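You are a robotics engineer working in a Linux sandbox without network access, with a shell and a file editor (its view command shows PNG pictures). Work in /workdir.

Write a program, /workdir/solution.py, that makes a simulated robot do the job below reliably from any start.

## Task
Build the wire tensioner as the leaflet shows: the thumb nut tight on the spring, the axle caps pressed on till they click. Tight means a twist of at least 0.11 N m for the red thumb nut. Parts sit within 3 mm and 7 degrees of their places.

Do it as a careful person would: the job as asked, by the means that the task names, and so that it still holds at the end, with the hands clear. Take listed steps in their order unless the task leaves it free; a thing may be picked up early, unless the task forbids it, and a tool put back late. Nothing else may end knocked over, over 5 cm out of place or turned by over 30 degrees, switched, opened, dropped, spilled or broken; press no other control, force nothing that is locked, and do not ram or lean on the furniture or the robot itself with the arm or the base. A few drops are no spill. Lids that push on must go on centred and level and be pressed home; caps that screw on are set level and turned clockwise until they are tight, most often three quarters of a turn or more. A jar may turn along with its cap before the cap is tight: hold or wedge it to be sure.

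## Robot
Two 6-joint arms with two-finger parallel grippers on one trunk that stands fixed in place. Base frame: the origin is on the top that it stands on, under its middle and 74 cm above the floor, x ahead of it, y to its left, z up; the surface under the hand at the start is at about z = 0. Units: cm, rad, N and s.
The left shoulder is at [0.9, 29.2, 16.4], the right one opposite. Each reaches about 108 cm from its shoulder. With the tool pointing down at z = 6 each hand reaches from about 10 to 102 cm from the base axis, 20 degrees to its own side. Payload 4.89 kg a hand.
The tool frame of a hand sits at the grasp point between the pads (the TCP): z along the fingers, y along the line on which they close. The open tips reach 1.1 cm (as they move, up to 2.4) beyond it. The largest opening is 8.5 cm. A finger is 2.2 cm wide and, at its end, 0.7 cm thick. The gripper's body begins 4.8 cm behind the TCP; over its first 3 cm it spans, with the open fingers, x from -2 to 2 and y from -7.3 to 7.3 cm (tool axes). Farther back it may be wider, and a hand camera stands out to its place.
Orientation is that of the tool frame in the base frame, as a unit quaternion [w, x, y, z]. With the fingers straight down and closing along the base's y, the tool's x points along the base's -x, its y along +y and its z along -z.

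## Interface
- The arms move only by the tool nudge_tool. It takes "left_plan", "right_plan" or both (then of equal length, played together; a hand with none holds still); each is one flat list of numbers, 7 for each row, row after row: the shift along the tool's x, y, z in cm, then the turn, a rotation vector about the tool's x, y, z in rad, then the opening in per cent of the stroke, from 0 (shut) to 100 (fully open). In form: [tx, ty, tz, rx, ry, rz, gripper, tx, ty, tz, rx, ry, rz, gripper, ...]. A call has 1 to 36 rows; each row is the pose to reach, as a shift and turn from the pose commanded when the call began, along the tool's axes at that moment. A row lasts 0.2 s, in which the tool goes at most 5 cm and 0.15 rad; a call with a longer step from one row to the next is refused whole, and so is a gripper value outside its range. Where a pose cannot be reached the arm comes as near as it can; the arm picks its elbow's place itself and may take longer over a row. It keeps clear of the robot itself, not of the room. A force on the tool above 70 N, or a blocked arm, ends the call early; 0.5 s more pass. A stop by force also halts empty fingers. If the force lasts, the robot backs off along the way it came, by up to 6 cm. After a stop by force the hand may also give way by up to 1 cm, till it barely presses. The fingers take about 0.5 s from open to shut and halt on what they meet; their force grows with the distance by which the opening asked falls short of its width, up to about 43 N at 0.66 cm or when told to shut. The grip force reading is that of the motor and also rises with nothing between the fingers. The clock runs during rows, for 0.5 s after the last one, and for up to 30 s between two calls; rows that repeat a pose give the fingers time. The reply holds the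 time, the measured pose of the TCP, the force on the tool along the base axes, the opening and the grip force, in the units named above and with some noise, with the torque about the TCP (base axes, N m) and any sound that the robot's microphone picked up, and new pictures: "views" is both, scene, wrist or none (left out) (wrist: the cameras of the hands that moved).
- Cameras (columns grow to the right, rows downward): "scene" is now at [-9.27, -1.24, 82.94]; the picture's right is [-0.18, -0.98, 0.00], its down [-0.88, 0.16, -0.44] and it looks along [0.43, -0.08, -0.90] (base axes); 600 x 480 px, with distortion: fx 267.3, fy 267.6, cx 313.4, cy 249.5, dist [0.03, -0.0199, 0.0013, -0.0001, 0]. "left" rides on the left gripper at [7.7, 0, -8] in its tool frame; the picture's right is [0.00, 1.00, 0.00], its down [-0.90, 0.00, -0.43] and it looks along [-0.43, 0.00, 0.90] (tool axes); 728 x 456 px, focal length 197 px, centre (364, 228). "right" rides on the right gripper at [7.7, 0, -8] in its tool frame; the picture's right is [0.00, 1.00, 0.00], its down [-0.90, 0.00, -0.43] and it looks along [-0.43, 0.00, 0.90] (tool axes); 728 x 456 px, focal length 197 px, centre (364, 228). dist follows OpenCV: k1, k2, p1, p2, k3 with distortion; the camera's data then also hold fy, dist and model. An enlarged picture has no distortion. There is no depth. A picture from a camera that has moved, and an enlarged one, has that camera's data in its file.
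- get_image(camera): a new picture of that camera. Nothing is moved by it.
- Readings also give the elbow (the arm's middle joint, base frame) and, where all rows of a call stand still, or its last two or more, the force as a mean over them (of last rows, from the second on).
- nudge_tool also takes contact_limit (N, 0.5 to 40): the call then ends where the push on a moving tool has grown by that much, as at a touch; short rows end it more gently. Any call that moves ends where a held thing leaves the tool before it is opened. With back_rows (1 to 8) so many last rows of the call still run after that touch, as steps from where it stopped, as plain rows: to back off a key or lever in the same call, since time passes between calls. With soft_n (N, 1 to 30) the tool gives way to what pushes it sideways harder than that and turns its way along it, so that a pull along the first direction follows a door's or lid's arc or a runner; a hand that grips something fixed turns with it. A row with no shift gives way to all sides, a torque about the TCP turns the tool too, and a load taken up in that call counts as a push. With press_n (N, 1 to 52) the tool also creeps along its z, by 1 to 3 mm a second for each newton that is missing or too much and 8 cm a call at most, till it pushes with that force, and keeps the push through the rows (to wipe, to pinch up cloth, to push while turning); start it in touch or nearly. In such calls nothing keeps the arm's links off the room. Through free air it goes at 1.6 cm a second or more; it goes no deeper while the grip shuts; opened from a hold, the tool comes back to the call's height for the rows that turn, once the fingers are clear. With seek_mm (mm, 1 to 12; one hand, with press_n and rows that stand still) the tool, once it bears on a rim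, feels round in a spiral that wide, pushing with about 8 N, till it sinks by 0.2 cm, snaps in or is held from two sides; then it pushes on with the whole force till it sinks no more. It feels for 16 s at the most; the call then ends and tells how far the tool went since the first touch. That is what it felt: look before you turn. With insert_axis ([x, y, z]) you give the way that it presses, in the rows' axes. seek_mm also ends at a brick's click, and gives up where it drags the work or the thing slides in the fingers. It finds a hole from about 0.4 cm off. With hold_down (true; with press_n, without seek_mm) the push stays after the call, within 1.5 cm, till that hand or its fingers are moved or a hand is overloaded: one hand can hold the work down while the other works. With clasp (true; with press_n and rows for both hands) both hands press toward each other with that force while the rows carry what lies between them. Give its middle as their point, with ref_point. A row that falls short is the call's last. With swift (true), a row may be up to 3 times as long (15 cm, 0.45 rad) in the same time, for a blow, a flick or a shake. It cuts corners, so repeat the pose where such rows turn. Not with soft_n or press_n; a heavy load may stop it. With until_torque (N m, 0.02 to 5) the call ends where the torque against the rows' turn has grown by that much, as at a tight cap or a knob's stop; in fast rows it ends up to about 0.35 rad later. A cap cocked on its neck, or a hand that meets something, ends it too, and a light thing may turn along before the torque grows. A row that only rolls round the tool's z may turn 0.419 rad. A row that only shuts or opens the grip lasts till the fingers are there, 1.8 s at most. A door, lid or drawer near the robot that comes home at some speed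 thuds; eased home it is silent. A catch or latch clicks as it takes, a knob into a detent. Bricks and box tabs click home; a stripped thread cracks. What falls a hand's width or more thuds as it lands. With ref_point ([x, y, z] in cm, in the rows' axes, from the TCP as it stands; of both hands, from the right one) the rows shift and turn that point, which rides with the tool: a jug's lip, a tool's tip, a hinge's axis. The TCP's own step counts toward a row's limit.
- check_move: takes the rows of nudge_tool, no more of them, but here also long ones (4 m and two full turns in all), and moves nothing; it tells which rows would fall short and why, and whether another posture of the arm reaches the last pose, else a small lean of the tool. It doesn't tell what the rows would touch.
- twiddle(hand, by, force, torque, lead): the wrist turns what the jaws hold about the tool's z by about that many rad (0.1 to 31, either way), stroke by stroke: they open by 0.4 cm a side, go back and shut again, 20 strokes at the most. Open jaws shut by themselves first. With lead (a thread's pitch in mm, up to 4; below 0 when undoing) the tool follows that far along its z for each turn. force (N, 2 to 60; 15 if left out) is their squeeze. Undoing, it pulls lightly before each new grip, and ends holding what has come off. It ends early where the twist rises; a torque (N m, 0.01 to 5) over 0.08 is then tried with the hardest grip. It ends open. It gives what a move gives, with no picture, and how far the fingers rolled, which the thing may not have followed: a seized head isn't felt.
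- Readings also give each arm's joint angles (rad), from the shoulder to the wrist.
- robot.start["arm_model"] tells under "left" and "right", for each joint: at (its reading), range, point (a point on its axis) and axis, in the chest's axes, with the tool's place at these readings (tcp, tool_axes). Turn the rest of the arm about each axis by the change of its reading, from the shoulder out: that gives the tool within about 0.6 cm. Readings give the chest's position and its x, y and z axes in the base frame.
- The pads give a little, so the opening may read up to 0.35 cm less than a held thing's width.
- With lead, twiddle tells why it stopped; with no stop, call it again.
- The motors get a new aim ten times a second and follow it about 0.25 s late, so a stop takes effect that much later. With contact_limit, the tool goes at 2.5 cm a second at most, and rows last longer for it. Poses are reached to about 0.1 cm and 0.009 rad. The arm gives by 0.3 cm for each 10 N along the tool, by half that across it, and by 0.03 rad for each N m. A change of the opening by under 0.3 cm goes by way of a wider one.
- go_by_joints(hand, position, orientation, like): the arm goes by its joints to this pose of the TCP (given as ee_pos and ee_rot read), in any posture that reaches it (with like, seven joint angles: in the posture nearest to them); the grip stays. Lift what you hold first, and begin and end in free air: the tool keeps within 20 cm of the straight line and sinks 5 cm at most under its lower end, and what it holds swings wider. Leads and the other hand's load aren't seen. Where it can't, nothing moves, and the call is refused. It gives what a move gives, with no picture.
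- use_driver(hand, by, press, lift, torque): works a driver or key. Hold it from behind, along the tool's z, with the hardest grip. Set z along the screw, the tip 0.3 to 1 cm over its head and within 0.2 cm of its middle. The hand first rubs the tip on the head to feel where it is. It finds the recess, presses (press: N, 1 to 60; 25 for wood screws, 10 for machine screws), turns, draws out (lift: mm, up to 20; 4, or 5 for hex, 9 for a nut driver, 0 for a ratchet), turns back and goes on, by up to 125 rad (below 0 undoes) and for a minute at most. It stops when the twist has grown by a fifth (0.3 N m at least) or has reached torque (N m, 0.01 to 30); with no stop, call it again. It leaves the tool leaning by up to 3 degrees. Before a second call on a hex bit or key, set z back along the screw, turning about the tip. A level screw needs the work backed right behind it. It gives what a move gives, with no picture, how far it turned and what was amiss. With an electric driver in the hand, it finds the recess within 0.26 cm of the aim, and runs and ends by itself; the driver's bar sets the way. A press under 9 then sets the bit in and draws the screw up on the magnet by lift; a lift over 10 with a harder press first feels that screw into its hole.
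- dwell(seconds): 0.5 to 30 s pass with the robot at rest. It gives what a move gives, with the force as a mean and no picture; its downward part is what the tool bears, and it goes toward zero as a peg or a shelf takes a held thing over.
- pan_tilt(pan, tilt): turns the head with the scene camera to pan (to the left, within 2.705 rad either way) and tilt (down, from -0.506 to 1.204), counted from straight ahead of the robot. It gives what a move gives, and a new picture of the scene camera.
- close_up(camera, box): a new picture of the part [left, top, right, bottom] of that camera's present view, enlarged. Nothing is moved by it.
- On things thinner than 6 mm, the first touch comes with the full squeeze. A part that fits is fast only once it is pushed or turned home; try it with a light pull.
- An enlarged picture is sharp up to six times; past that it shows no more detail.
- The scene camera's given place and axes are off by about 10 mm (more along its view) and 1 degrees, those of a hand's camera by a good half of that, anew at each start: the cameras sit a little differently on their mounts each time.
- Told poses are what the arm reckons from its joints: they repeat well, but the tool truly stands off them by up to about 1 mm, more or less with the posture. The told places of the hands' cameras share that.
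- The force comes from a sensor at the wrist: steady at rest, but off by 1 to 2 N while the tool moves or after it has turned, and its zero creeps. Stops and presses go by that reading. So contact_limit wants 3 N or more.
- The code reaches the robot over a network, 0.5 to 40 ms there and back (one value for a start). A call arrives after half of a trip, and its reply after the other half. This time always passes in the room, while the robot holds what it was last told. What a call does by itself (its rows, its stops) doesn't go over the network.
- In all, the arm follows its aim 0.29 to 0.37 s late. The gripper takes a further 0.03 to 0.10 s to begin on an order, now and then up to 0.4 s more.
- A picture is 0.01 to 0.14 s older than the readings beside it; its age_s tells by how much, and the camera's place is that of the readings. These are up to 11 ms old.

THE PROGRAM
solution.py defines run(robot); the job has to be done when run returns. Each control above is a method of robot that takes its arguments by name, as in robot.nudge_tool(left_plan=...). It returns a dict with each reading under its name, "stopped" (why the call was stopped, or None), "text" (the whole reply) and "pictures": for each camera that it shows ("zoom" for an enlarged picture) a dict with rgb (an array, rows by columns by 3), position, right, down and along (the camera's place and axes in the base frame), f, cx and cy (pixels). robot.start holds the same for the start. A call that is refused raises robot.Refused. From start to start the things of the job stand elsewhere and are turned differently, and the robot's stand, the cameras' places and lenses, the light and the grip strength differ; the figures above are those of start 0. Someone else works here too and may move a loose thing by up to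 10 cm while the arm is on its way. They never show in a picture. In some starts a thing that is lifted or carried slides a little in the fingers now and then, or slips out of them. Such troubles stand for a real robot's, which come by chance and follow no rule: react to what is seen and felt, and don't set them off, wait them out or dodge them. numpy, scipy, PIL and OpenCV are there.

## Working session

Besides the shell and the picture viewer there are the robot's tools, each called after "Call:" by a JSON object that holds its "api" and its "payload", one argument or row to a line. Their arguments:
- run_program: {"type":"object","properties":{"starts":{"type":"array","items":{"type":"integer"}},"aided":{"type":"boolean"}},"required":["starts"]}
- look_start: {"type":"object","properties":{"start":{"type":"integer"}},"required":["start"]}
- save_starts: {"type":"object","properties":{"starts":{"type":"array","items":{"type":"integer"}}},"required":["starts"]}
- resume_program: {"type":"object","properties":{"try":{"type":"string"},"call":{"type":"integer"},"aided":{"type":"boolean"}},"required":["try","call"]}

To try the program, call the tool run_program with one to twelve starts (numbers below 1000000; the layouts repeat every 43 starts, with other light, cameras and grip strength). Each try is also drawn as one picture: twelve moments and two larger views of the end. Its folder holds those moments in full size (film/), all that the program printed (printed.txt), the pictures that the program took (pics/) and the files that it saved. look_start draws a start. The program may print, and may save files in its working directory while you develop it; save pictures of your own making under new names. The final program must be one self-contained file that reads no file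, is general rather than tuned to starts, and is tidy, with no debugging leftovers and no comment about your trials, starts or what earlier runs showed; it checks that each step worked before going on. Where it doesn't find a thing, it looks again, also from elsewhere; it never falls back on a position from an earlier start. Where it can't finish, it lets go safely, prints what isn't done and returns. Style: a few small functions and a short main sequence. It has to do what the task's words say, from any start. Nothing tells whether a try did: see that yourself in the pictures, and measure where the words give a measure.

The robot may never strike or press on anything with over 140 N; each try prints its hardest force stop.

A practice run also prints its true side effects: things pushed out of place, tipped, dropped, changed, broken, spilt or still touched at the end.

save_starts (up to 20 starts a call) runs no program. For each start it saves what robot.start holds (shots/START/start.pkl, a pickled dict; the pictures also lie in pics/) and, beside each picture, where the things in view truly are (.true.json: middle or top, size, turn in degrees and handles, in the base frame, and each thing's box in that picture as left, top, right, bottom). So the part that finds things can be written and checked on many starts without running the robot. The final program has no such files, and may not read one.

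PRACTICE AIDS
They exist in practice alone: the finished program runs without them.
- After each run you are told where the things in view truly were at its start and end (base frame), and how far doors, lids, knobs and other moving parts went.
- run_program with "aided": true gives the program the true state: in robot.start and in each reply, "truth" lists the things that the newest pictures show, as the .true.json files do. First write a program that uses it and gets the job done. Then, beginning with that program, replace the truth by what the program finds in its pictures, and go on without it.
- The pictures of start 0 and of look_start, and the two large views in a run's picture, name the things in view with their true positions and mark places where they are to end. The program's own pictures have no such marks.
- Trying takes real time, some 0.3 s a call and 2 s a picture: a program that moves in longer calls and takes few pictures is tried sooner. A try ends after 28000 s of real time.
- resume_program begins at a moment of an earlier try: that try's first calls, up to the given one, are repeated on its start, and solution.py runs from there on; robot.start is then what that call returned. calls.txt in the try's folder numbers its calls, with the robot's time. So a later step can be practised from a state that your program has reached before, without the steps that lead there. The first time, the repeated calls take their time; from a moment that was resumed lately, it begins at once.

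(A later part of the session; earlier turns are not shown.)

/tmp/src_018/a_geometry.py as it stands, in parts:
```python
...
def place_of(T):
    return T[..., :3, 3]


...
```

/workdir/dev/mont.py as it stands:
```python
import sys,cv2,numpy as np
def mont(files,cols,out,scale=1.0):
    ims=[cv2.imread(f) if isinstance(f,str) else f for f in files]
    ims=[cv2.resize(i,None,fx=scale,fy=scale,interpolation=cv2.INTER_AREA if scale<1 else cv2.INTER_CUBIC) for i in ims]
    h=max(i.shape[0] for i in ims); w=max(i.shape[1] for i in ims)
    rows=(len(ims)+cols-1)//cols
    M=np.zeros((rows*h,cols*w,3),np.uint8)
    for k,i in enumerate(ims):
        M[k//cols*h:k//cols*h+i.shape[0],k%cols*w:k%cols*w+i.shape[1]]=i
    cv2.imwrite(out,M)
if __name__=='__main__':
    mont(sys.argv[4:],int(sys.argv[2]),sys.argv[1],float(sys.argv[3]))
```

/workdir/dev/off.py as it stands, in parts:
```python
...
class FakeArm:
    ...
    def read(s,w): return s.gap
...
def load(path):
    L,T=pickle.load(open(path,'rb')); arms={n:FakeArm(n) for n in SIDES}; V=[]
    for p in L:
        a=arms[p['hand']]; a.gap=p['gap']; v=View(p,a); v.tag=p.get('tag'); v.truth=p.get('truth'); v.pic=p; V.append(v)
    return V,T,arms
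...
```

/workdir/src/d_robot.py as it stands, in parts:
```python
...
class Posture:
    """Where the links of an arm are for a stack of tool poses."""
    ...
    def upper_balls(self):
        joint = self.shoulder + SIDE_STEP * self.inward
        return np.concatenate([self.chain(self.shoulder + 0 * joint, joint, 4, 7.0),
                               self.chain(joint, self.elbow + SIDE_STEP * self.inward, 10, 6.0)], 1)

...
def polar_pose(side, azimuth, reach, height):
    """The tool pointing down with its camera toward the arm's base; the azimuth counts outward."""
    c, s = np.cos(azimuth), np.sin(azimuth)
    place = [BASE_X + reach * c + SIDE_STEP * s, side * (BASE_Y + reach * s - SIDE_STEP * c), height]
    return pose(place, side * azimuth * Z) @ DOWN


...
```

```bash
cd /workdir; ls runs/021_start21; cat runs/021_start21/printed.txt | tail -30; tail -8 runs/021_start21/calls.txt | cut -c1-300; cat dev/sm.py; cat dev/lg.sh; cat dev/spy.py
```

```text
calls.txt
film
film.png
log.txt
pics
printed.txt
solution.py
28 56.5 s check_move
29 59.6 s nudge_tool
30 59.6 s close_up
31 64.1 s nudge_tool
32 64.2 s close_up
33 65.8 s nudge_tool
34 66.0 s check_move
35 70.8 s nudge_tool
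"""summary of runs: python3 dev/sm.py 012 [-v]"""
import sys,glob,re
for d in sorted(glob.glob('/workdir/runs/%s*'%sys.argv[1])):
    L=open(d+'/log.txt').read().split('\n'); print('##',d.split('/')[-1],L[-2][:60]); cur='0 setup'; row=[]; nr=0
    def flush():
        if row: print('   ',cur,' '.join(row))
    for l in L:
        m=l[9:].strip(); c=l[:4].strip()
        if m.startswith('====='): flush(); cur=c+' '+m[6:].split(' real')[0].split()[-1]; row=[]
        elif m.startswith('!!'): row.append('\n        !!%s %s'%(c,m[14:].replace('build/','')))
        elif m.startswith('use'): row.append('>'+m[4].upper())
        elif m.startswith('way'):
            if ', 0)' not in m: row.append(m.split(')')[0][4:]+')')
        elif m.startswith('no route'): row.append('nr')
        elif m.startswith('check'): row.append('chk')
        elif 'seek_mm' in m: row.append('seek' if 'sank' in m else 'SEEK?')
        elif 'left the tool' in m: row.append('LOST')
        elif 'thud' in m or 'crack' in m: row.append(m[m.index('heard'):][:20])
        elif m.startswith('held'):
            x=float(m.split()[1]); s=float(m.split(' pic')[0].split()[-1])
            if x>0.22 or s<0.33: row.append('held%.2f/%.2f'%(x,s))
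        elif m.startswith('pick'):
            g=re.search(r"pitch (\d+)', 'lean (\d+)",m)
            if g and (int(g[1])>3 or int(g[2])>3): row.append('p%s/l%s'%g.groups())
        elif m.startswith('foot'): row.append('f%s/%s'%tuple(m.split()[1:3]))
        elif m.startswith('plate'):
            s=float(m.split(' pic')[0].split()[-1])
            if s<0.45: row.append('plate%.2f'%s)
        elif m.startswith('renew') and 'inspect' in m:
            f=m.split('s ',1)[1].split(' | ') if 's ' in m else []
            k=[x for x in f if cur.split()[-1] in x]
            g=k and re.match(r'.*? (0\.\d\d) .*tilt (\d+) (FALSE|err \[(.*)\] true tilt (\d+))?',k[0])
            if not g: row.append('none')
            else:
                bad=g[3]=='FALSE' or g[4] and (max(abs(float(x)) for x in g[4].split())>0.22 or min(abs(int(g[2])-int(g[5])),abs(180-int(g[2])-int(g[5])) if cur.split()[-1] not in('cap','disc','guide') else 99)>5)
                row.append(g[1]+('BAD(%s t%s)'%(g[3],g[2]) if bad else ''))
        elif m.startswith('renew') and cur!='0 setup': row.append('survey')
        elif m.startswith('calibrate') and 'False' in m: row.append('CALFAIL')
        elif 'Error' in l: row.append(l)
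        if 'snap' in m: row.append('snap')
    flush()
#!/bin/bash
# compact log view: dev/lg.sh 011_start11 [from] [to]
sed -n "${2:-1},${3:-9999}p" /workdir/runs/$1/log.txt | sed -e 's/row [0-9]* ([a-z]* hand): //; s/it sank and bears again, or is held from two sides/SANK/; s/the [a-z]* tool went since the first touch://; s/nudge_t //; s/\[.contact_limit.\] //; s/\[.press_n., .seek_mm.\]/seek/; s/true tilt/tt/g; s/  */ /g; s/\[ /[/g; s/array//; s/hand would fall short: row [0-9, ]*//; s/; another posture.*//' | cut -c1-${W:-200}

import pickle,time,traceback,functools
LOG=[]; EV=[]; TRUTH=[]; LOGF=open('log.txt','w'); ST=dict(n=0,t=0,stack=[],bench=None,t0=time.time())
np.set_printoptions(precision=2,suppress=True,linewidth=200)
KN={'felt pad':FELT,'brake spring':SPRING,'red thumb nut':NUT,'large wire pulley':LARGE_PULLEY,'small wire pulley':SMALL_PULLEY,'pressure disc':DISC,'axle cap':CAP,'wire guide':GUIDE}
def say(*a): print('%3d %4d'%(ST['n'],ST['t']),*a,file=LOGF,flush=True)
def fx(b): return dict(plate=b.arm.plate,furn=[([BRAKE_BOARD,PULLEY_BOARD,LEAFLET].index(t.shape),t.T) for t in b.furniture],done=len(b.done),loose=[(KINDS.index(t.shape),t.T,t.score) for t in b.loose])
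_View=View
class View(_View):
    def __init__(s,pic,arm):
        _View.__init__(s,pic,arm); b=ST['bench']
        s.pic=dict(pic,rgb=cv2.imencode('.png',pic['rgb'],[cv2.IMWRITE_PNG_COMPRESSION,1])[1],hand=arm.name,gap=arm.read('finger_gap'),mount=arm.mount.copy(),table=arm.table,n=len(LOG),call=ST['n'],tag='/'.join(ST['stack']),truth=ST.get('truth'),
            held=arm.held and (KINDS.index(arm.held.shape),arm.held.T),bench=b and b.arm and fx(b)); LOG.append(s.pic); ST['view']=s
class Spy:
    def __init__(s,robot): s.robot=robot
    def __getattr__(s,n):
        if n in('start','Refused'): return getattr(s.robot,n)
        def f(**k):
            ST['n']+=1; r=getattr(s.robot,n)(**k); ST['t']=r.get('t',ST['t'])
            if r.get('truth') and r.get('pictures'): ST['truth']=r['truth']
            L=[l for l in r['text'].split('\n') if l.startswith('heard') or 'since the first' in l or (n=='twiddle' and 'rad' in l)]
            if n=='check_move' and 'every row' not in r['text']: say('   check:',r['text'][:230].replace('\n',' '))
            elif r.get('stopped') or L:
                m=(r.get('stopped') or '').split('; the commanded')[0].replace('the force on the tool changed by as much as was asked','touch').replace('stopped in ','')
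                h=[x for x in SIDES if x+'_plan' in k or k.get('hand')==x]
                say('   ',n[:7],[x for x in k if not x.endswith('_plan') and x!='insert_axis'],m[:110],*L,r[h[0]+'_ee_pos'] if h else '')
            return r
        return f
def terr(f,truth):
    c=[t for t in truth or [] if KN.get(t['name']) is f.shape and norm(f.place-t['centre'])<2.5]
    if not truth: return ''
    if not c: return 'FALSE'
    t=min(c,key=lambda t:norm(f.place-t['centre'])); return 'err %s true tilt %d'%(f.place-t['centre'],t['tilt'])
def show(f,truth=None): return '%s %.2f %s tilt %d %s'%(f.shape.name,f.score,f.place.round(1),np.degrees(tilt_of(f.T)),terr(f,truth))
def traced(name,after=None,before=None):
    g=globals()[name]
    @functools.wraps(g)
    def f(*a,**k):
        ST['stack'].append(name); x=before and before(*a,**k)
        try: r=g(*a,**k)
        except Trouble as e:
            if not hasattr(e,'told'): e.told=1; say('!! TROUBLE in','/'.join(ST['stack']),':',e)
            raise
        finally: ST['stack'].pop()
        if after: after(r,x,*a,**k)
        return r
    globals()[name]=f
def _renew(r,x,b,looks,half):
    truth=[t for _,v in looks for t in v.pic['truth'] or []]; EV.append(dict(views=[v.pic['n'] for _,v in looks],places=[p for p,_ in looks],half=half,bench=x[1],stack=list(ST['stack'])))
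    say('  renew #%d'%(len(EV)-1),ST['stack'][-1],'%.1fs'%(time.time()-x[2]),' | '.join(show(f,truth) for f in b.loose if not any(f is o for o in x[0])))
traced('renew',_renew,lambda b,*a:(list(b.loose),fx(b),time.time()))
traced('calibrate',lambda r,x,b,rough:say('calibrate',b.arm.name,r,place_of(rough),place_of(b.arm.plate),'%.3f'%yaw_of(b.arm.plate),place_of(b.arm.mount),'tip %.2f'%b.arm.near_error))
traced('find_furniture',lambda r,x,b:say('furniture',[(t.place[:2].round(1).tolist(),round(np.degrees(yaw_of(t.T))),round(float(t.score),2)) for t in b.furniture]))
traced('use',lambda r,x,b,a:x is a or say('use',a.name),lambda b,a:b.arm)
traced('build',None,lambda b,s:say('=====',s.kind.name,'real %d'%(time.time()-ST['t0'])))
traced('travel',lambda r,x,b,goal,**k:r or say('   no route to',place_of(goal).round(0)))
def _pick(r,x,b,part,*a):
    h=b.arm.held; say('  pick',h and (h.place,'pitch %d'%np.degrees(tilt_of(h.T@DOWN)),'lean %d'%np.degrees(tilt_of(b.arm.tool@DOWN)),'gap',b.arm.read('finger_gap'),b.arm.read('grip_force')))
traced('pick_up',_pick)
traced('measure_held',lambda r,x,a,**k:say('  held %.2f'%r,a.held.place-x.place,turn_of(a.held.T@inv(x.T)),'%.2f'%a.held.score,'pic',len(LOG)-1),lambda a,**k:a.held)
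def _track(r,x,b):
    v=ST['view']; say('  plate',place_of(b.arm.plate-x)[:2],'%.3f'%(yaw_of(b.arm.plate)-yaw_of(x)),'%.2f'%match(PLATE,b.arm.plate,[v],0.04,others=solids_of(b.fitted+b.arm.load))[0],'pic',len(LOG)-1)
traced('track_plate',_track,lambda b:b.arm.plate)
traced('best_way',lambda r,x,*a:say('  way',r[0],'%.1fs'%(time.time()-x)),lambda *a:time.time())
_match=match
def match(*a,**k):
    r=_match(*a,**k); ST['score']=r.max(); return r
traced('foot_height',lambda r,x,b,s:say('  foot',r and round(r-s.seat,2),'%.2f'%ST['score'],'pic',len(LOG)-1))
for _n in "find_plate survey inspect put_on tighten recover set_down carry_over over_post make_fast fetch grip_on_post put_aside".split():
    if _n in globals(): traced(_n)
def _home(a,s):
    d=apply(inv(a.tool),apply(a.plate,[*s.at,a.load[0].place[2]]))-a.held.place; say('  in',s.kind.name,'foot %.2f'%(foot_of(a)-s.seat),'post-part',d)
traced('push_home',None,_home)
_Bench=Bench
class Bench(_Bench):
    def __init__(s,r): _Bench.__init__(s,r); ST['bench']=s
_run=globals().get('devrun',run)
def run(robot):
    try: _run(Spy(robot))
    except Exception: say(traceback.format_exc()); print('CRASH',traceback.format_exc()[-300:])
    finally:
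        b=ST['bench']; say('END done',b and len(b.done),'real %d'%(time.time()-ST['t0']),'pics',len(LOG)); pickle.dump((LOG,EV),open('log.pkl','wb'))
```

```bash
cd /workdir; cat dev/off.py
```

```text
import os
os.environ['OMP_NUM_THREADS']=os.environ['OPENBLAS_NUM_THREADS']='1'
import pickle,sys,glob,time
sys.path.insert(0,'/workdir/dev')
for f in sorted(glob.glob('/workdir/src/*.py')): exec(compile(open(f).read(),f,'exec'))
from mont import mont
cv2.setNumThreads(1)
np.set_printoptions(precision=3,suppress=True,linewidth=170)
class FakeArm:
    def __init__(s,name): s.name=name; s.mount=np.eye(4); s.gap=8.5; s.side=SIDES[name]; s.held=None; s.opening=8.5
    def read(s,w): return s.gap
class Run:
    """new log format: r=Run('009_start5'); v=r.view(n); r.EV"""
    def __init__(s,name): s.L,s.EV=pickle.load(open('/workdir/runs/%s/log.pkl'%name,'rb'))
    def view(s,n,arm=None):
        p=s.L[n]; a=arm or FakeArm(p['hand']); a.gap=p['gap']; a.table=p['table']
        if arm is None: a.mount=p['mount']
        a.plate=p['bench'] and p['bench']['plate']
        v=View(dict(p,rgb=cv2.imdecode(p['rgb'],1)),a); v.tag=p['tag']; v.truth=p['truth']; v.pic=p; return v
def fixtures_of(b): return [Thing(PLATE,b['plate'])]+[Thing([BRAKE_BOARD,PULLEY_BOARD,LEAFLET][k],T) for k,T in b['furn']]
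def fitted_of(b): return [Thing(s.kind,s.pose(b['plate'],s.seat)) for s in STEPS[:b['done']]]
def load(path):
    L,T=pickle.load(open(path,'rb')); arms={n:FakeArm(n) for n in SIDES}; V=[]
    for p in L:
        a=arms[p['hand']]; a.gap=p['gap']; v=View(p,a); v.tag=p.get('tag'); v.truth=p.get('truth'); v.pic=p; V.append(v)
    return V,T,arms
def overlay(v,items,crop=None,size=300,up=1,others=(),text=None):
    im=cv2.cvtColor(v.rgb.astype(np.uint8),cv2.COLOR_RGB2BGR)
    if crop is not None:
        c=v.project(np.array(crop[0],float)); r=crop[1]*v.scale(np.array(crop[0],float)); up=size/(2*r); o=c-r
        im=cv2.warpAffine(im,np.array([[up,0,-o[0]*up],[0,up,-o[1]*up]]),(size,size),flags=cv2.INTER_CUBIC)
    else:
        o=np.zeros(2); im=cv2.warpAffine(im,np.array([[up,0,0],[0,up,0]],float),(int(728*up),int(456*up)),flags=cv2.INTER_CUBIC)
    for sh,T in items:
        for q in (drawn(sh,T,v,others)[1]-o)*up: cv2.circle(im,(int(q[0]*16),int(q[1]*16)),12,(255,0,255),-1,cv2.LINE_AA,4)
    if text: cv2.putText(im,text,(3,14),0,0.45,(0,0,0),3); cv2.putText(im,text,(3,14),0,0.45,(255,255,255),1)
    return im
def tile(ims,cols,path='/tmp/o.png'):
    h=max(i.shape[0] for i in ims); w=max(i.shape[1] for i in ims); out=np.zeros((h*((len(ims)+cols-1)//cols),w*cols,3),np.uint8)
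    for n,i in enumerate(ims): out[n//cols*h:n//cols*h+i.shape[0],n%cols*w:n%cols*w+i.shape[1]]=i
    cv2.imwrite(path,out)
def ray(v,u,w): return v.camera[:3,:3]@np.array([*(np.array([u,w])-v.centre)/v.f,1])
def tri(obs):
    M=np.zeros((3,3));b=np.zeros(3)
    for v,u,w in obs:
        d=unit(ray(v,u,w)); P=np.eye(3)-np.outer(d,d); M+=P;b+=P@place_of(v.camera)
    return np.linalg.solve(M,b)
KN={'felt pad':FELT,'brake spring':SPRING,'red thumb nut':NUT,'large wire pulley':LARGE_PULLEY,'small wire pulley':SMALL_PULLEY,'pressure disc':DISC,'axle cap':CAP,'wire guide':GUIDE}
def judge(found,T,quiet=False):
    out=[]
    for f in found:
        c=[t for t in T if KN.get(t['name']) is f.shape and norm(f.place-t['centre'])<2]
        if c: t=c[0]; out.append('  ok  %-14s %.2f err %s tilt %d/%d %s'%(f.shape.name,f.score,(f.place-t['centre']).round(2),np.degrees(tilt_of(f.T)),t['tilt'],'' if f.shape.is_round else 'yaw %d/%d'%(np.degrees(yaw_of(f.T)),t['yaw'])))
        else: out.append('  FALSE %-12s %.2f at %s tilt %d'%(f.shape.name,f.score,f.place.round(1),np.degrees(tilt_of(f.T))))
    return out
def replay(r,k,verbose=True):
    e=r.EV[k]; b=e['bench']; arm=None; vs=[]
    for n in e['views']:
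        vs.append(r.view(n,arm)); arm=vs[0].arm
    fx=fixtures_of(b); kinds={s.kind for s in STEPS[b['done']:]}
    fx=[t if t.shape in(PLATE,LEAFLET) else Thing(t.shape,fit(t.shape,t.T,vs,0.3,(0.2,0.2,0,0,0,0.02))) for t in fx]
    charts=[Chart(v,p,e['half'],fx,fitted_of(b),[s.moved(pose(place_of(b['plate']))) for s in FAR_CORNERS]) for p,v in zip(e['places'],vs)]
    found=find_parts(charts,[k for k in KINDS if k in kinds],fx)
    truth=list({(t['name'],tuple(t['centre'])):t for v in vs for t in v.truth or []}.values())
    if verbose: print('\n'.join(judge(found,truth)))
    return vs,charts,found,truth,fx
def chart_im(c,up=1.5):
    im=cv2.cvtColor(sample(c.view.rgb,c.view.project(c.points)).astype(np.uint8),cv2.COLOR_RGB2BGR); o=im.copy()
    for k,col in dict(steel=(255,128,0),beige=(255,255,255),dark=(128,0,128),yellow=(0,255,255),red=(0,0,255)).items(): o[c.masks[k]&c.open[k]]=col
    o[~c.open['dark']]//=2
    return cv2.resize(np.hstack([im,o])[::-1,::-1],None,fx=up,fy=up)
```

```bash
cd /workdir; cat runs/021_start21/log.txt; cat runs/021_start21/calls.txt | cut -c1-200; ls -la runs/021_start21 runs/021_start21/pics; echo; cat runs/021_start28/log.txt | cut -c1-260 | head -40
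```

```text
  8   24 use left
 33   65 calibrate left True [26.48  9.73  0.64] [26.95  9.03  0.  ] -1.572 [-0.29  0.01  0.74] tip -0.08
1 2.1 s nudge_tool
2 7.0 s nudge_tool
3 9.4 s nudge_tool
4 11.3 s nudge_tool
5 16.1 s nudge_tool
6 18.8 s nudge_tool
7 23.6 s nudge_tool
8 24.7 s nudge_tool
9 25.8 s nudge_tool
10 28.0 s nudge_tool
11 28.1 s get_image
12 28.1 s close_up
13 41.5 s check_move
14 44.8 s nudge_tool
15 44.8 s close_up
16 45.0 s check_move
17 48.8 s nudge_tool
18 48.9 s close_up
19 49.0 s check_move
20 50.6 s nudge_tool
21 50.7 s close_up
22 50.8 s check_move
23 52.3 s nudge_tool
24 52.3 s close_up
25 52.5 s check_move
26 56.3 s nudge_tool
27 56.4 s close_up
28 56.5 s check_move
29 59.6 s nudge_tool
30 59.6 s close_up
31 64.1 s nudge_tool
32 64.2 s close_up
33 65.8 s nudge_tool
34 66.0 s check_move
35 70.8 s nudge_tool
runs/021_start21:
total 1368
drwxr-xr-x  4 agent agent    4096 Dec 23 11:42 .
drwxr-xr-x 68 agent agent    4096 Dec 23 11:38 ..
-rw-r--r--  1 agent agent     706 Jan  1  1970 calls.txt
drwxr-xr-x  2 agent agent    4096 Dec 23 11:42 film
-rw-r--r--  1 agent agent 1290132 Jan  1  1970 film.png
-rw-r--r--  1 agent agent     124 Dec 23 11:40 log.txt
drwxr-xr-x  2 agent agent    4096 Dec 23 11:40 pics
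-rw-r--r--  1 agent agent       0 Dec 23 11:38 printed.txt
-rw-r--r--  1 agent agent   85148 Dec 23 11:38 solution.py

runs/021_start21/pics:
total 5200
drwxr-xr-x 2 agent agent   4096 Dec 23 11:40 .
drwxr-xr-x 4 agent agent   4096 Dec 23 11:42 ..
-rw-r--r-- 1 agent agent    193 Jan  1  1970 000_left.json
-rw-r--r-- 1 agent agent 468112 Jan  1  1970 000_left.png
-rw-r--r-- 1 agent agent    193 Jan  1  1970 000_right.json
-rw-r--r-- 1 agent agent 431688 Jan  1  1970 000_right.png
-rw-r--r-- 1 agent agent    273 Jan  1  1970 000_scene.json
-rw-r--r-- 1 agent agent 417094 Jan  1  1970 000_scene.png
-rw-r--r-- 1 agent agent    193 Jan  1  1970 014_left.json
-rw-r--r-- 1 agent agent 472231 Jan  1  1970 014_left.png
-rw-r--r-- 1 agent agent    191 Jan  1  1970 015_zoom.json
-rw-r--r-- 1 agent agent 442160 Jan  1  1970 015_zoom.png
-rw-r--r-- 1 agent agent    191 Jan  1  1970 019_zoom.json
-rw-r--r-- 1 agent agent 425530 Jan  1  1970 019_zoom.png
-rw-r--r-- 1 agent agent    185 Jan  1  1970 023_zoom.json
-rw-r--r-- 1 agent agent 428173 Jan  1  1970 023_zoom.png
-rw-r--r-- 1 agent agent    192 Jan  1  1970 026_zoom.json
-rw-r--r-- 1 agent agent 434824 Jan  1  1970 026_zoom.png
-rw-r--r-- 1 agent agent    191 Jan  1  1970 029_zoom.json
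-rw-r--r-- 1 agent agent 440054 Jan  1  1970 029_zoom.png
-rw-r--r-- 1 agent agent    198 Jan  1  1970 033_zoom.json
-rw-r--r-- 1 agent agent 429685 Jan  1  1970 033_zoom.png
-rw-r--r-- 1 agent agent    198 Jan  1  1970 036_zoom.json
-rw-r--r-- 1 agent agent 434856 Jan  1  1970 036_zoom.png
-rw-r--r-- 1 agent agent    198 Jan  1  1970 039_zoom.json
-rw-r--r-- 1 agent agent 420194 Jan  1  1970 039_zoom.png

  8   22     nudge_t [] row 2 (right hand): the arm was blocked (upper arm on something outside) [-11.1, -22.59, 70.98]
  8   22 !! TROUBLE in use : the right arm did not get there: stopped in row 2 (right hand): the arm was blocked (upper arm on something outside); the commanded pose is now the measured one
 10   28 use left
 35   69 calibrate left True [22.19 14.14  0.37] [22.14 14.04  0.  ] -1.568 [-0.37 -0.07  0.61] tip -0.04
 39   76 furniture [([22.0, 35.5], -90, 0.53), ([21.1, -9.7], -88, 0.58), ([47.0, 16.7], -94, 0.63)]
 51   85   renew #0 survey 135.6s axle cap 0.65 [ 29.8 -23.    0.8] tilt 0 err [ 0.28 -0.    0.  ] true tilt 0 | wire guide 0.50 [14.9 -0.1  2.6] tilt 0 err [0.1  0.01 0.  ] true tilt 0
 56  108     nudge_t [] row 2 (right hand): the arm was blocked (upper arm on something outside) [-11.19, -22.52, 70.9]
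 56  108 !! TROUBLE in use : the right arm did not get there: stopped in row 2 (right hand): the arm was blocked (upper arm on something outside); the commanded pose is now the measured one
 61  113     nudge_t [] row 2 (right hand): the arm was blocked [-11.08, -22.27, 70.73]
 66  118     nudge_t [] row 2 (right hand): the arm was blocked (upper arm on something outside) [-10.92, -21.92, 70.5]
 71  124     nudge_t [] row 2 (right hand): the arm was blocked (upper arm on something outside) [-10.77, -21.68, 70.26]
 76  129     nudge_t [] row 2 (right hand): the arm was blocked [-10.52, -21.23, 69.86]
 81  134     nudge_t [] row 2 (right hand): the arm was blocked [-10.37, -20.97, 69.62]
 86  140     nudge_t [] row 2 (right hand): the arm was blocked (upper arm on something outside) [-10.11, -20.56, 69.27]
 89  143 END done 0 real 337 pics 16
```

View /workdir/runs/021_start28/film.png

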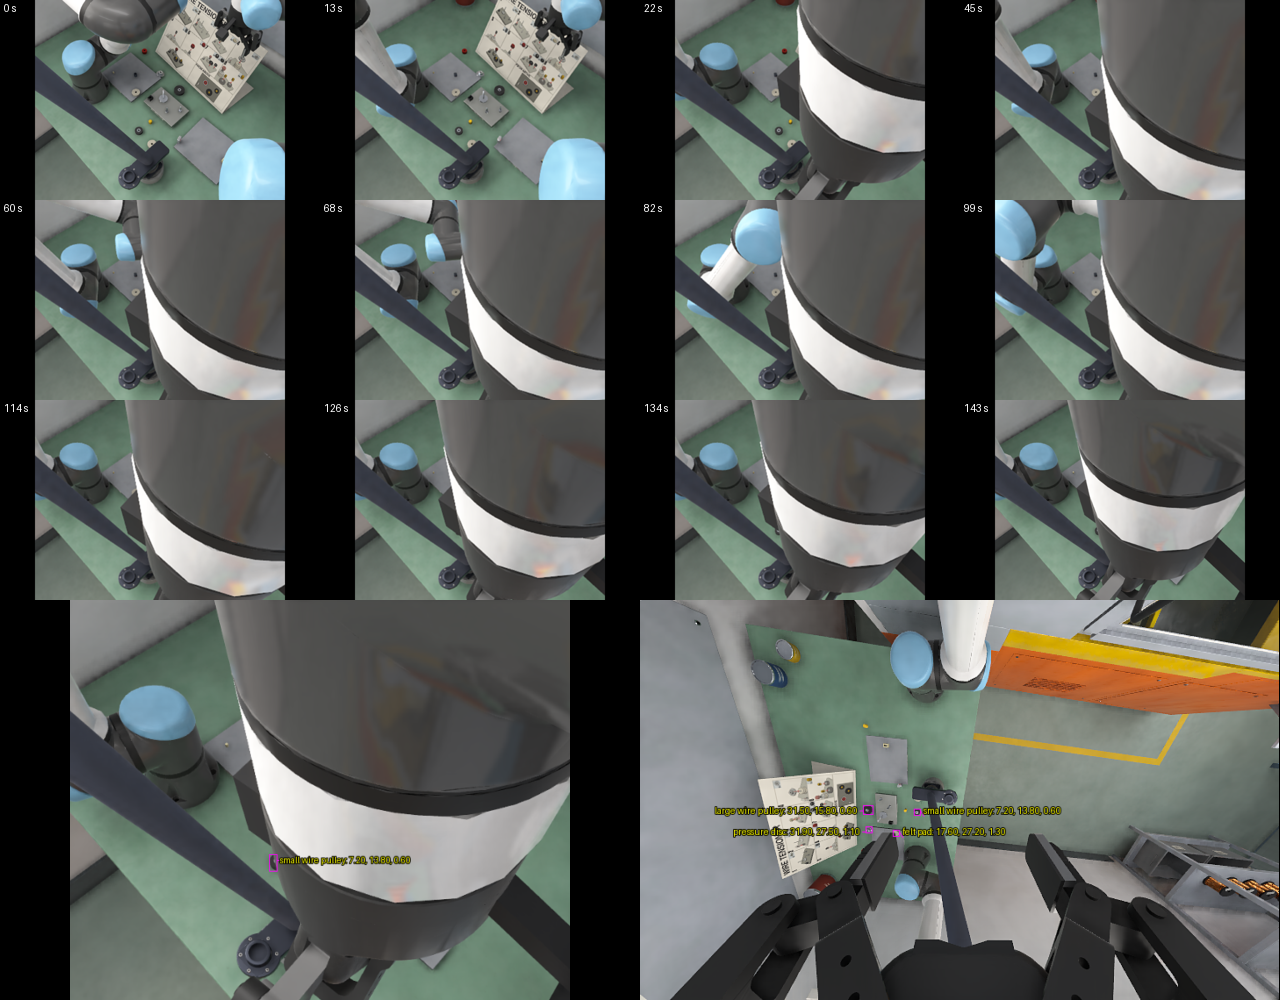

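```bash
cd /workdir; free -m; nproc; cat /sys/fs/cgroup/memory.max /sys/fs/cgroup/memory.peak /sys/fs/cgroup/memory.events 2>&1; dmesg 2>&1 | tail -5; ps aux --sort=-rss | head -8 | cut -c1-200; df -h /workdir /tmp; du -sh runs; grep -h END runs/021*/log.txt; grep -h "renew #0" runs/021*/log.txt | cut -c1-50;  grep -h "renew #0" runs/020*/log.txt | cut -c1-50
```

```text
               total        used        free      shared  buff/cache   available
Mem:            3984         361        3315          13         540        3622
Swap:              0           0           0
2
cat: /sys/fs/cgroup/memory.max: No such file or directory
cat: /sys/fs/cgroup/memory.peak: No such file or directory
cat: /sys/fs/cgroup/memory.events: No such file or directory
bash: line 193: dmesg: command not found
USER       PID %CPU %MEM    VSZ   RSS TTY      STAT START   TIME COMMAND
root         1  0.3  0.3  66220 14040 ?        S<Ll Dec22   2:46 /process_api --firecracker-init --addr 0.0.0.0:2024 --max-ws-buffer-size 32768 --block-local-connections --log-vsock-port 5002 --contro
agent    13249  0.0  0.1   7112  4208 ?        R    12:08   0:00 ps aux --sort=-rss
agent      444  0.0  0.0   6028  3544 ?        Ss   Dec22   0:00 bash /dev/fd/3
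agent    13251  0.0  0.0   7696  3352 ?        S    12:08   0:00 cut -c1-200
agent    13241  0.0  0.0   6028  3284 ?        S    12:08   0:00 bash /dev/fd/3
agent    13250  0.0  0.0   7696  3148 ?        S    12:08   0:00 head -8
Filesystem      Size  Used Avail Use% Mounted on
/dev/vda        252G  7.4G   74G  10% /
/dev/vda        252G  7.4G   74G  10% /
5.7G	runs
414  946 END done 10 real 1636 pics 125
396  707 END done 4 real 1112 pics 88
451  973 END done 10 real 1660 pics 139
412  909 END done 10 real 1578 pics 130
489  990 END done 10 real 1751 pics 150
385  741 END done 10 real 1373 pics 122
379  654 END done 0 real 1093 pics 93
 89  143 END done 0 real 337 pics 16
433  980 END done 10 real 1623 pics 133
403  755 END done 10 real 1430 pics 124
450 1014 END done 10 real 1690 pics 136
 49   80   renew #0 survey 157.2s axle cap 0.64 [ 
 49   80   renew #0 survey 29.1s axle cap 0.63 [  
 49   81   renew #0 survey 189.3s axle cap 0.58 [3
 49   81   renew #0 survey 167.2s axle cap 0.65 [ 
 49   79   renew #0 survey 192.1s thumb nut 0.67 [
 49   85   renew #0 survey 34.6s thumb nut 0.70 [1
 49   82   renew #0 survey 15.4s axle cap 0.62 [16
 51   85   renew #0 survey 135.6s axle cap 0.65 [ 
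 49   82   renew #0 survey 31.5s thumb nut 0.70 [ 
 49   82   renew #0 survey 37.8s large pulley 0.61
 50   83   renew #0 survey 171.0s axle cap 0.67 [ 
 49   83   renew #0 survey 40.0s axle cap 0.64 [ 3
 49   83   renew #0 survey 10.0s thumb nut 0.69 [1
 49   82   renew #0 survey 5.0s axle cap 0.62 [ 20
 49   83   renew #0 survey 8.0s axle cap 0.65 [  3
 49   83   renew #0 survey 5.3s axle cap 0.63 [14.
 49   81   renew #0 survey 3.9s axle cap 0.59 [ 43
 49   84   renew #0 survey 7.7s axle cap 0.63 [ 48
 49   84   renew #0 survey 16.7s axle cap 0.64 [ 1
 49   83   renew #0 survey 34.7s axle cap 0.62 [ 3
 49   83   renew #0 survey 11.8s axle cap 0.66 [ 2
```

```bash
cd /workdir; python3 dev/sm.py 021 | cut -c1-220
```

```text
## 021_start20 414  946 END done 10 real 1636 pics 125
    0 setup >L >R
    96 guide 0.55 held0.07/0.32 f-0.05/0.44
    121 pad 0.65 held0.04/0.30 f-0.1/0.51
    148 pad 0.67 fNone/0.39 fNone/0.42 fNone/0.38
    184 disc 0.44 f0.1/0.50
    211 spring 0.44 >L nr 0.39 f0.05/0.52
    252 nut >R 0.67 f0.6/0.70 f0.35/0.70 f0.05/0.70 f0.1/0.72
    298 pulley >L 0.57 p0/l14 f0.1/0.65
    328 pulley 0.56 p15/l2 f0.05/0.69
    355 cap 0.55 snap f0.0/0.61
    382 cap 0.57 held0.74/0.54 snap f0.05/0.62
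## 021_start21  33   65 calibrate left True [26.48  9.73  0.64] [26.95  9.0
    0 setup >L
## 021_start22 396  707 END done 4 real 1112 pics 88
    0 setup >L >R
    96 guide 0.58 f-0.1/0.44
    123 pad 0.58 >L 0.62 held0.27/0.49 f0.05/0.57
    161 pad 0.66 p14/l14 fNone/0.36 fNone/0.41 fNone/0.36
    198 disc 0.49 f-0.05/0.44
    223 spring survey >R >L 
        !!247 fetch/inspect : the left arm finds no way
    250 spring fNone/0.08 >R >L 
        !!271 fetch/inspect : the left arm finds no way
    274 spring fNone/0.08 >R >L 
        !!295 fetch/inspect : the left arm finds no way
    298 spring fNone/0.08 >R >L 
        !!319 fetch/inspect : the left arm finds no way
    322 spring fNone/0.08 >R >L 
        !!343 fetch/inspect : the left arm finds no way
    346 spring fNone/0.08 >R >L 
        !!367 fetch/inspect : the left arm finds no way
    370 spring fNone/0.08 >R >L 
        !!391 fetch/inspect : the left arm finds no way
## 021_start23 451  973 END done 10 real 1660 pics 139
    0 setup >L >R
    96 guide 0.51 f-0.1/0.48
    123 pad 0.64 >L 0.66 
        !!145 fetch/pick_up : the felt pad has been moved
    148 pad fNone/0.37 0.62 0.68 seek f0.05/0.42
    192 pad 0.66 fNone/0.37 fNone/0.38 fNone/0.41
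    228 disc 0.43 fNone/0.33 f0.1/0.42 fNone/0.37
    262 spring >R 0.48 held0.06/0.24 held0.02/0.32 fNone/0.28 fNone/0.33 f-0.1/0.45
    303 nut 0.66 f0.6/0.77 f0.3/0.67 f0.0/0.68 f0.1/0.72
    343 pulley 0.60 f0.0/0.68
    367 pulley >L 0.63 f0.0/0.67
    397 cap 0.63 snap f0.15/0.62
    423 cap 0.59 snap f0.05/0.62
## 021_start24 412  909 END done 10 real 1578 pics 130
    0 setup >L >R
    96 guide 0.39 f-0.1/0.49
    121 pad 0.69 p15/l14 f0.0/0.52
    149 pad survey 0.71 held0.23/0.46 fNone/0.32 fNone/0.29 fNone/0.35
    196 disc 0.56 f0.1/0.43
    221 spring 0.54 >L 0.46 f-0.2/0.49
    261 nut 0.67 f0.6/0.70 f0.3/0.72 f0.05/0.73 f-0.05/0.72
    302 pulley 0.62 f-0.05/0.67
    327 pulley 0.62 f0.05/0.68
    355 cap 0.67 p15/l14 snap f0.05/0.63
    383 cap 0.61 held0.24/0.54 snap f-0.05/0.65
## 021_start25 489  990 END done 10 real 1751 pics 150
    0 setup >L >R
    96 guide >L 0.56 held0.35/0.51 f-0.05/0.43
    129 pad 0.68 fNone/0.39 fNone/0.40 f0.1/0.48
    164 pad 0.68 fNone/0.40 fNone/0.40 fNone/0.40
    201 disc 0.39 0.55 f0.1/0.54
    233 spring 0.36 
        !!244 fetch/pick_up : the spring has been moved
    247 spring fNone/0.07 0.38 held0.31/0.46 p32/l45 f0.7/0.43 f0.25/0.52 f0.45/0.51 f0.35/0.53 f0.45/0.52 f0.45/0.55 
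        !!315 make_fast : the spring does not sit in its place
    318 spring f0.35/0.54 f0.35/0.52 f0.55/0.53 f0.2/0.50
    342 nut 0.70 f0.65/0.78 f0.35/0.75 f0.05/0.71
    379 pulley 0.61 f0.05/0.68
    405 pulley 0.66 f0.05/0.69
    433 cap 0.60 snap f0.1/0.65
    460 cap 0.55 snap f0.0/0.66
## 021_start26 385  741 END done 10 real 1373 pics 122
    0 setup >L >R
    96 guide 0.54 held0.30/0.36 f-0.1/0.48
    122 pad 0.67 f-0.1/0.48
    147 pad 0.65 fNone/0.35 fNone/0.37 fNone/0.36
    182 disc 0.52 f0.0/0.43
    207 spring 0.50 f-0.05/0.50
    232 nut 0.72 p14/l14 f0.7/0.78 f0.25/0.69 f0.0/0.68 f0.05/0.71
    273 pulley 0.59 f0.05/0.65
    298 pulley >L 0.57 f0.0/0.68
    328 cap 0.71 snap f0.0/0.67
    356 cap 0.63 snap f0.0/0.65
## 021_start27 379  654 END done 0 real 1093 pics 93
    0 setup >L >R
    96 guide 0.54 held0.15/0.29 held0.88/0.36 held0.06/0.30 fNone/0.20 fNone/0.26 
        !!135 make_fast : the wire guide does not sit in its place
    138 guide fNone/0.27 0.57BAD(err [-0.09 -0.18 -0.71] true tilt 115 t90) 0.44BAD(err [ 0.02 -0.3   0.11] true tilt 115 t98) nr nr 
        !!157 fetch/pick_up : there is no way to the wire guide
    160 guide fNone/0.26 0.43BAD(err [-0.01 -0.33  0.09] true tilt 115 t95) ('left', 2) >L 0.48BAD(err [ 0.01  0.03 -0.71] true tilt 115 t90) ('left', 8) p105/l14 held0.76/0.42 0.72 ('left', 2) 
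        !!219 fetch/pick_up : the fingers met something beside the wire guide
    222 guide fNone/0.28 0.71 ('left', 8) p89/l0 0.73 ('left', 2) 
        !!265 fetch/pick_up : the fingers met something beside the wire guide
    268 guide fNone/0.29 0.70 ('right', 8) >R 0.70 
        !!301 fetch/pick_up : the fingers met something beside the wire guide
    304 guide fNone/0.32 0.70 ('right', 2) 
        !!326 fetch/pick_up : the fingers met something beside the wire guide
    329 guide fNone/0.33 0.71 ('right', 8) held0.03/0.30 p89/l0 held0.11/0.27 0.74 ('right', 2) 
        !!373 fetch/pick_up : the fingers met something beside the wire guide
## 021_start28  89  143 END done 0 real 337 pics 16
    0 setup 
        !!8 use : the right arm did not get there: stopped in row 2 (right hand): the arm was blocked (upper arm on something outside); the commanded pose is now the measured one >L 
        !!56 use : the right arm did not get there: stopped in row 2 (right hand): the arm was blocked (upper arm on something outside); the commanded pose is now the measured one
## 021_start29 433  980 END done 10 real 1623 pics 133
    0 setup >L >R
    96 guide 0.64 fNone/0.41 f-0.1/0.46 f-0.1/0.43
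    132 pad 0.70 
        !!142 fetch/pick_up : the felt pad has been moved
    145 pad fNone/0.32 0.68 f0.0/0.44
    179 pad 0.68 0.69 fNone/0.38 fNone/0.37 fNone/0.36
    222 disc >L 0.51 f0.05/0.46
    252 spring >R 0.51 f0.2/0.52
    282 nut 0.67 f0.55/0.71 f0.3/0.70 f0.05/0.70 f0.0/0.71
    323 pulley >L 0.59 f-0.1/0.68
    354 pulley 0.57 f-0.05/0.68
    379 cap 0.62 snap f0.0/0.65
    405 cap 0.65 snap f0.0/0.65
## 021_start30 403  755 END done 10 real 1430 pics 124
    0 setup >L >R
    96 guide 0.46 held0.08/0.32 held0.02/0.32 seek f0.05/0.50
    123 pad 0.68 held0.05/0.30 f-0.15/0.47
    148 pad 0.64 held0.01/0.30 f0.0/0.46
    173 disc 0.56 0.55 >L 0.54 f0.05/0.45
    218 spring 0.48 f-0.15/0.46
    243 nut 0.69 f0.6/0.71 f0.35/0.77 f0.1/0.76 f0.05/0.71
    284 pulley 0.66 >R 0.62 f-0.05/0.65
    322 pulley 0.66 f0.05/0.65
    347 cap 0.64 snap f0.05/0.61
    374 cap 0.63 snap f0.0/0.57
## 021_start31 450 1014 END done 10 real 1690 pics 136
    0 setup >L >R
    97 guide >L 0.62 p15/l15 fNone/0.42 f-0.1/0.43 f-0.1/0.43
    140 pad >R 0.65 f0.1/0.48
    170 pad survey 0.68 fNone/0.35 fNone/0.33 fNone/0.32
    218 disc 0.50 >L 0.49 f0.1/0.54
    255 spring 0.22 >R 0.32 held0.50/0.34 p45/l60 f0.0/0.43
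    295 nut 0.66 f0.6/0.75 f0.2/0.69 f0.0/0.69 f0.0/0.71
    336 pulley 0.64 f-0.05/0.68
    361 pulley >L 0.67 f0.0/0.67
    393 cap 0.58 snap f0.1/0.65
    420 cap 0.65 p15/l15 snap f-0.05/0.64
```

```bash
cd /workdir; ls runs/021_start28/pics runs/021_start28/film | head -60 | tr '\n' ' '; python3 - <<'E'
import json,glob
for d in sorted(glob.glob('runs/021_start*')+glob.glob('runs/020_start*')):
    j=json.load(open(d+'/pics/000_scene.json')); print(d[5:], [round(x) for x in j['position']],end='; ')
E
python3 - <<'E'
exec(open('/workdir/dev/off.py').read())
for az in (-1.8,-1.76,-1.57,-1.4,-1.2):
    T=polar_pose(-1,az,22,71); p=Posture(-1,T[None]); print(az,place_of(T),p.elbow[0],p.upper_balls()[0,-1])
E
```

```text
runs/021_start28/film: 00_0s.png 01_13s.png 02_22s.png 03_45s.png 04_60s.png 05_68s.png 06_82s.png 07_99s.png 08_114s.png 09_126s.png 10_134s.png 11_143s.png  runs/021_start28/pics: 000_left.json 000_left.png 000_right.json 000_right.png 000_scene.json 000_scene.png 017_left.json 017_left.png 018_zoom.json 018_zoom.png 022_zoom.json 022_zoom.png 026_zoom.json 026_zoom.png 029_zoom.json 029_zoom.png 032_zoom.json 032_zoom.png 036_zoom.json 036_zoom.png 039_zoom.json 039_zoom.png 042_zoom.json 042_zoom.png 048_left.json 048_left.png 052_zoom.json 052_zoom.png 053_zoom.json 053_zoom.png 056_zoom.json 056_zoom.png 057_zoom.json 057_zoom.png 060_zoom.json 060_zoom.png 061_zoom.json 061_zoom.png 020_start12 [-6, -11, 101]; 020_start13 [-10, 9, 105]; 020_start43 [-9, 0, 83]; 020_start44 [-10, 0, 82]; 020_start45 [-5, -2, 94]; 020_start49 [-10, 2, 82]; 020_start50 [-5, -11, 108]; 020_start53 [-12, -6, 102]; 020_start54 [-10, 0, 83]; 020_start62 [-9, 2, 83]; 021_start20 [-11, -3, 102]; 021_start21 [-4, -15, 104]; 021_start22 [-14, 6, 101]; 021_start23 [-1, -2,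 96]; 021_start24 [-10, 0, 82]; 021_start25 [-3, -6, 102]; 021_start26 [-1, -10, 102]; 021_start27 [-8, 1, 101]; 021_start28 [-16, -24, 95]; 021_start29 [-9, -2, 83]; 021_start30 [-15, -12, 137]; 021_start31 [-10, 0, 82]; -1.8 [-12.048 -23.62   71.   ] [  6.591 -44.532  58.82 ] [ -6.459 -47.577  58.82    6.   ]
-1.76 [-11.299 -22.913  71.   ] [  6.489 -44.554  58.82 ] [ -6.672 -47.074  58.82    6.   ]
-1.57 [ -7.382 -19.989  71.   ] [  5.998 -44.6    58.82 ] [ -7.402 -44.589  58.82    6.   ]
-1.4 [ -3.466 -18.043  71.   ] [  5.558 -44.562  58.82 ] [ -7.647 -42.285  58.82    6.   ]
-1.2 [  1.483 -16.64   71.   ] [  5.058 -44.423  58.82 ] [ -7.432 -39.568  58.82    6.   ]
```

```bash
cd /workdir; python3 - <<'E'
import cv2,numpy as np
a=[cv2.imread('runs/021_start28/pics/000_%s.png'%n) for n in('right','left')]
import glob
f=sorted(glob.glob('runs/021_start28/film/*'));print(f)
b=cv2.imread(f[-1]);print(b.shape)
cv2.imwrite('/tmp/o.png',np.vstack(a))
E
```

```text
['runs/021_start28/film/00_0s.png', 'runs/021_start28/film/01_13s.png', 'runs/021_start28/film/02_22s.png', 'runs/021_start28/film/03_45s.png', 'runs/021_start28/film/04_60s.png', 'runs/021_start28/film/05_68s.png', 'runs/021_start28/film/06_82s.png', 'runs/021_start28/film/07_99s.png', 'runs/021_start28/film/08_114s.png', 'runs/021_start28/film/09_126s.png', 'runs/021_start28/film/10_134s.png', 'runs/021_start28/film/11_143s.png']
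(400, 640, 3)
```

View /tmp/o.png

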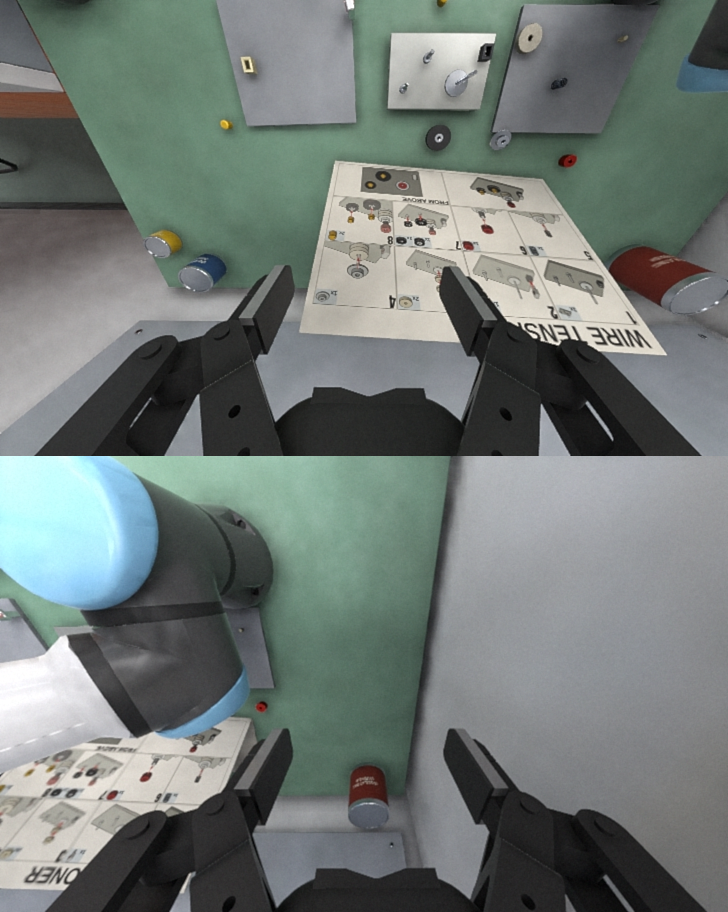

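```bash
cd /workdir; grep -n "furniture\|renew #[01] " runs/021_start22/log.txt | cut -c1-700; awk '$1>=222 && $1<=275' runs/021_start22/log.txt | cut -c1-330
```

```text
3: 37   71 furniture [([22.0, 25.6], -90, 0.55), ([22.0, -17.5], -90, 0.55), ([46.0, 2.7], -86, 0.64)]
4: 49   80   renew #0 survey 29.1s axle cap 0.63 [  7.1 -15.7   0.8] tilt 0 err [0.   0.11 0.  ] true tilt 0 | large pulley 0.56 [ 26.7 -32.5   1.3] tilt 18 err [-0.2   0.22  0.67] true tilt 0 | wire guide 0.54 [ 31.7 -19.8   1.8] tilt 0 err [-0.03  0.02  0.  ] true tilt 0 | small pulley 0.46 [ 10.2 -29.5   0.6] tilt 0 err [0.02 0.06 0.  ] true tilt 0
7: 84  156 furniture [([22.0, 25.6], -90, 0.58), ([22.2, -17.5], -90, 0.59), ([46.2, 2.7], -86, 0.61)]
8: 96  166   renew #1 survey 15.9s thumb nut 0.74 [14.9 27.8  1.4] tilt 0 err [ 0.1   0.02 -0.07] true tilt 0 | felt pad 0.66 [39.4 28.6  0.9] tilt 13 err [0.01 0.09 0.43] true tilt 0 | felt pad 0.64 [29.  21.8  1.8] tilt 16 err [0.14 0.08 0.5 ] true tilt 0 | axle cap 0.61 [31.8 10.   0.8] tilt 0 err [ 0.28 -0.01  0.  ] true tilt 0 | pressure disc 0.53 [11.9 10.5  0.6] tilt 0 err [ 0.15 -0.04  0.  ] true tilt 0 | wire guide 0.24 [ 8.3 21.6  1.8] tilt 0 FALSE | wire guide 0.21 [38.2 23.4  1. ] tilt 90 FALSE
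222  386   plate [-0.01 -0.01] -0.001 0.50 pic 68
223  386   foot -0.05 0.44 pic 69
223  386 ===== spring real 791
235  392   renew #7 survey 4.8s axle cap 0.63 [  7.1 -15.7   0.8] tilt 0 err [0.01 0.1  0.  ] true tilt 0 | large pulley 0.57 [ 26.8 -32.6   0.6] tilt 0 err [-0.07  0.09  0.  ] true tilt 0 | small pulley 0.47 [ 10.2 -29.6   0.6] tilt 0 err [0.02 0.05 0.  ] true tilt 0 | spring 0.19 [ -7.  -53.8   0.7] tilt 90 FALSE
241  412 use right
247  425 use left
247  425 !! TROUBLE in build/fetch/inspect : the left arm finds no way
250  429 ===== spring real 842
253  431   plate [0.   0.04] -0.000 0.53 pic 76
254  431   foot None 0.08 pic 77
265  458 use right
271  471 use left
271  471 !! TROUBLE in build/fetch/inspect : the left arm finds no way
274  475 ===== spring real 886
```

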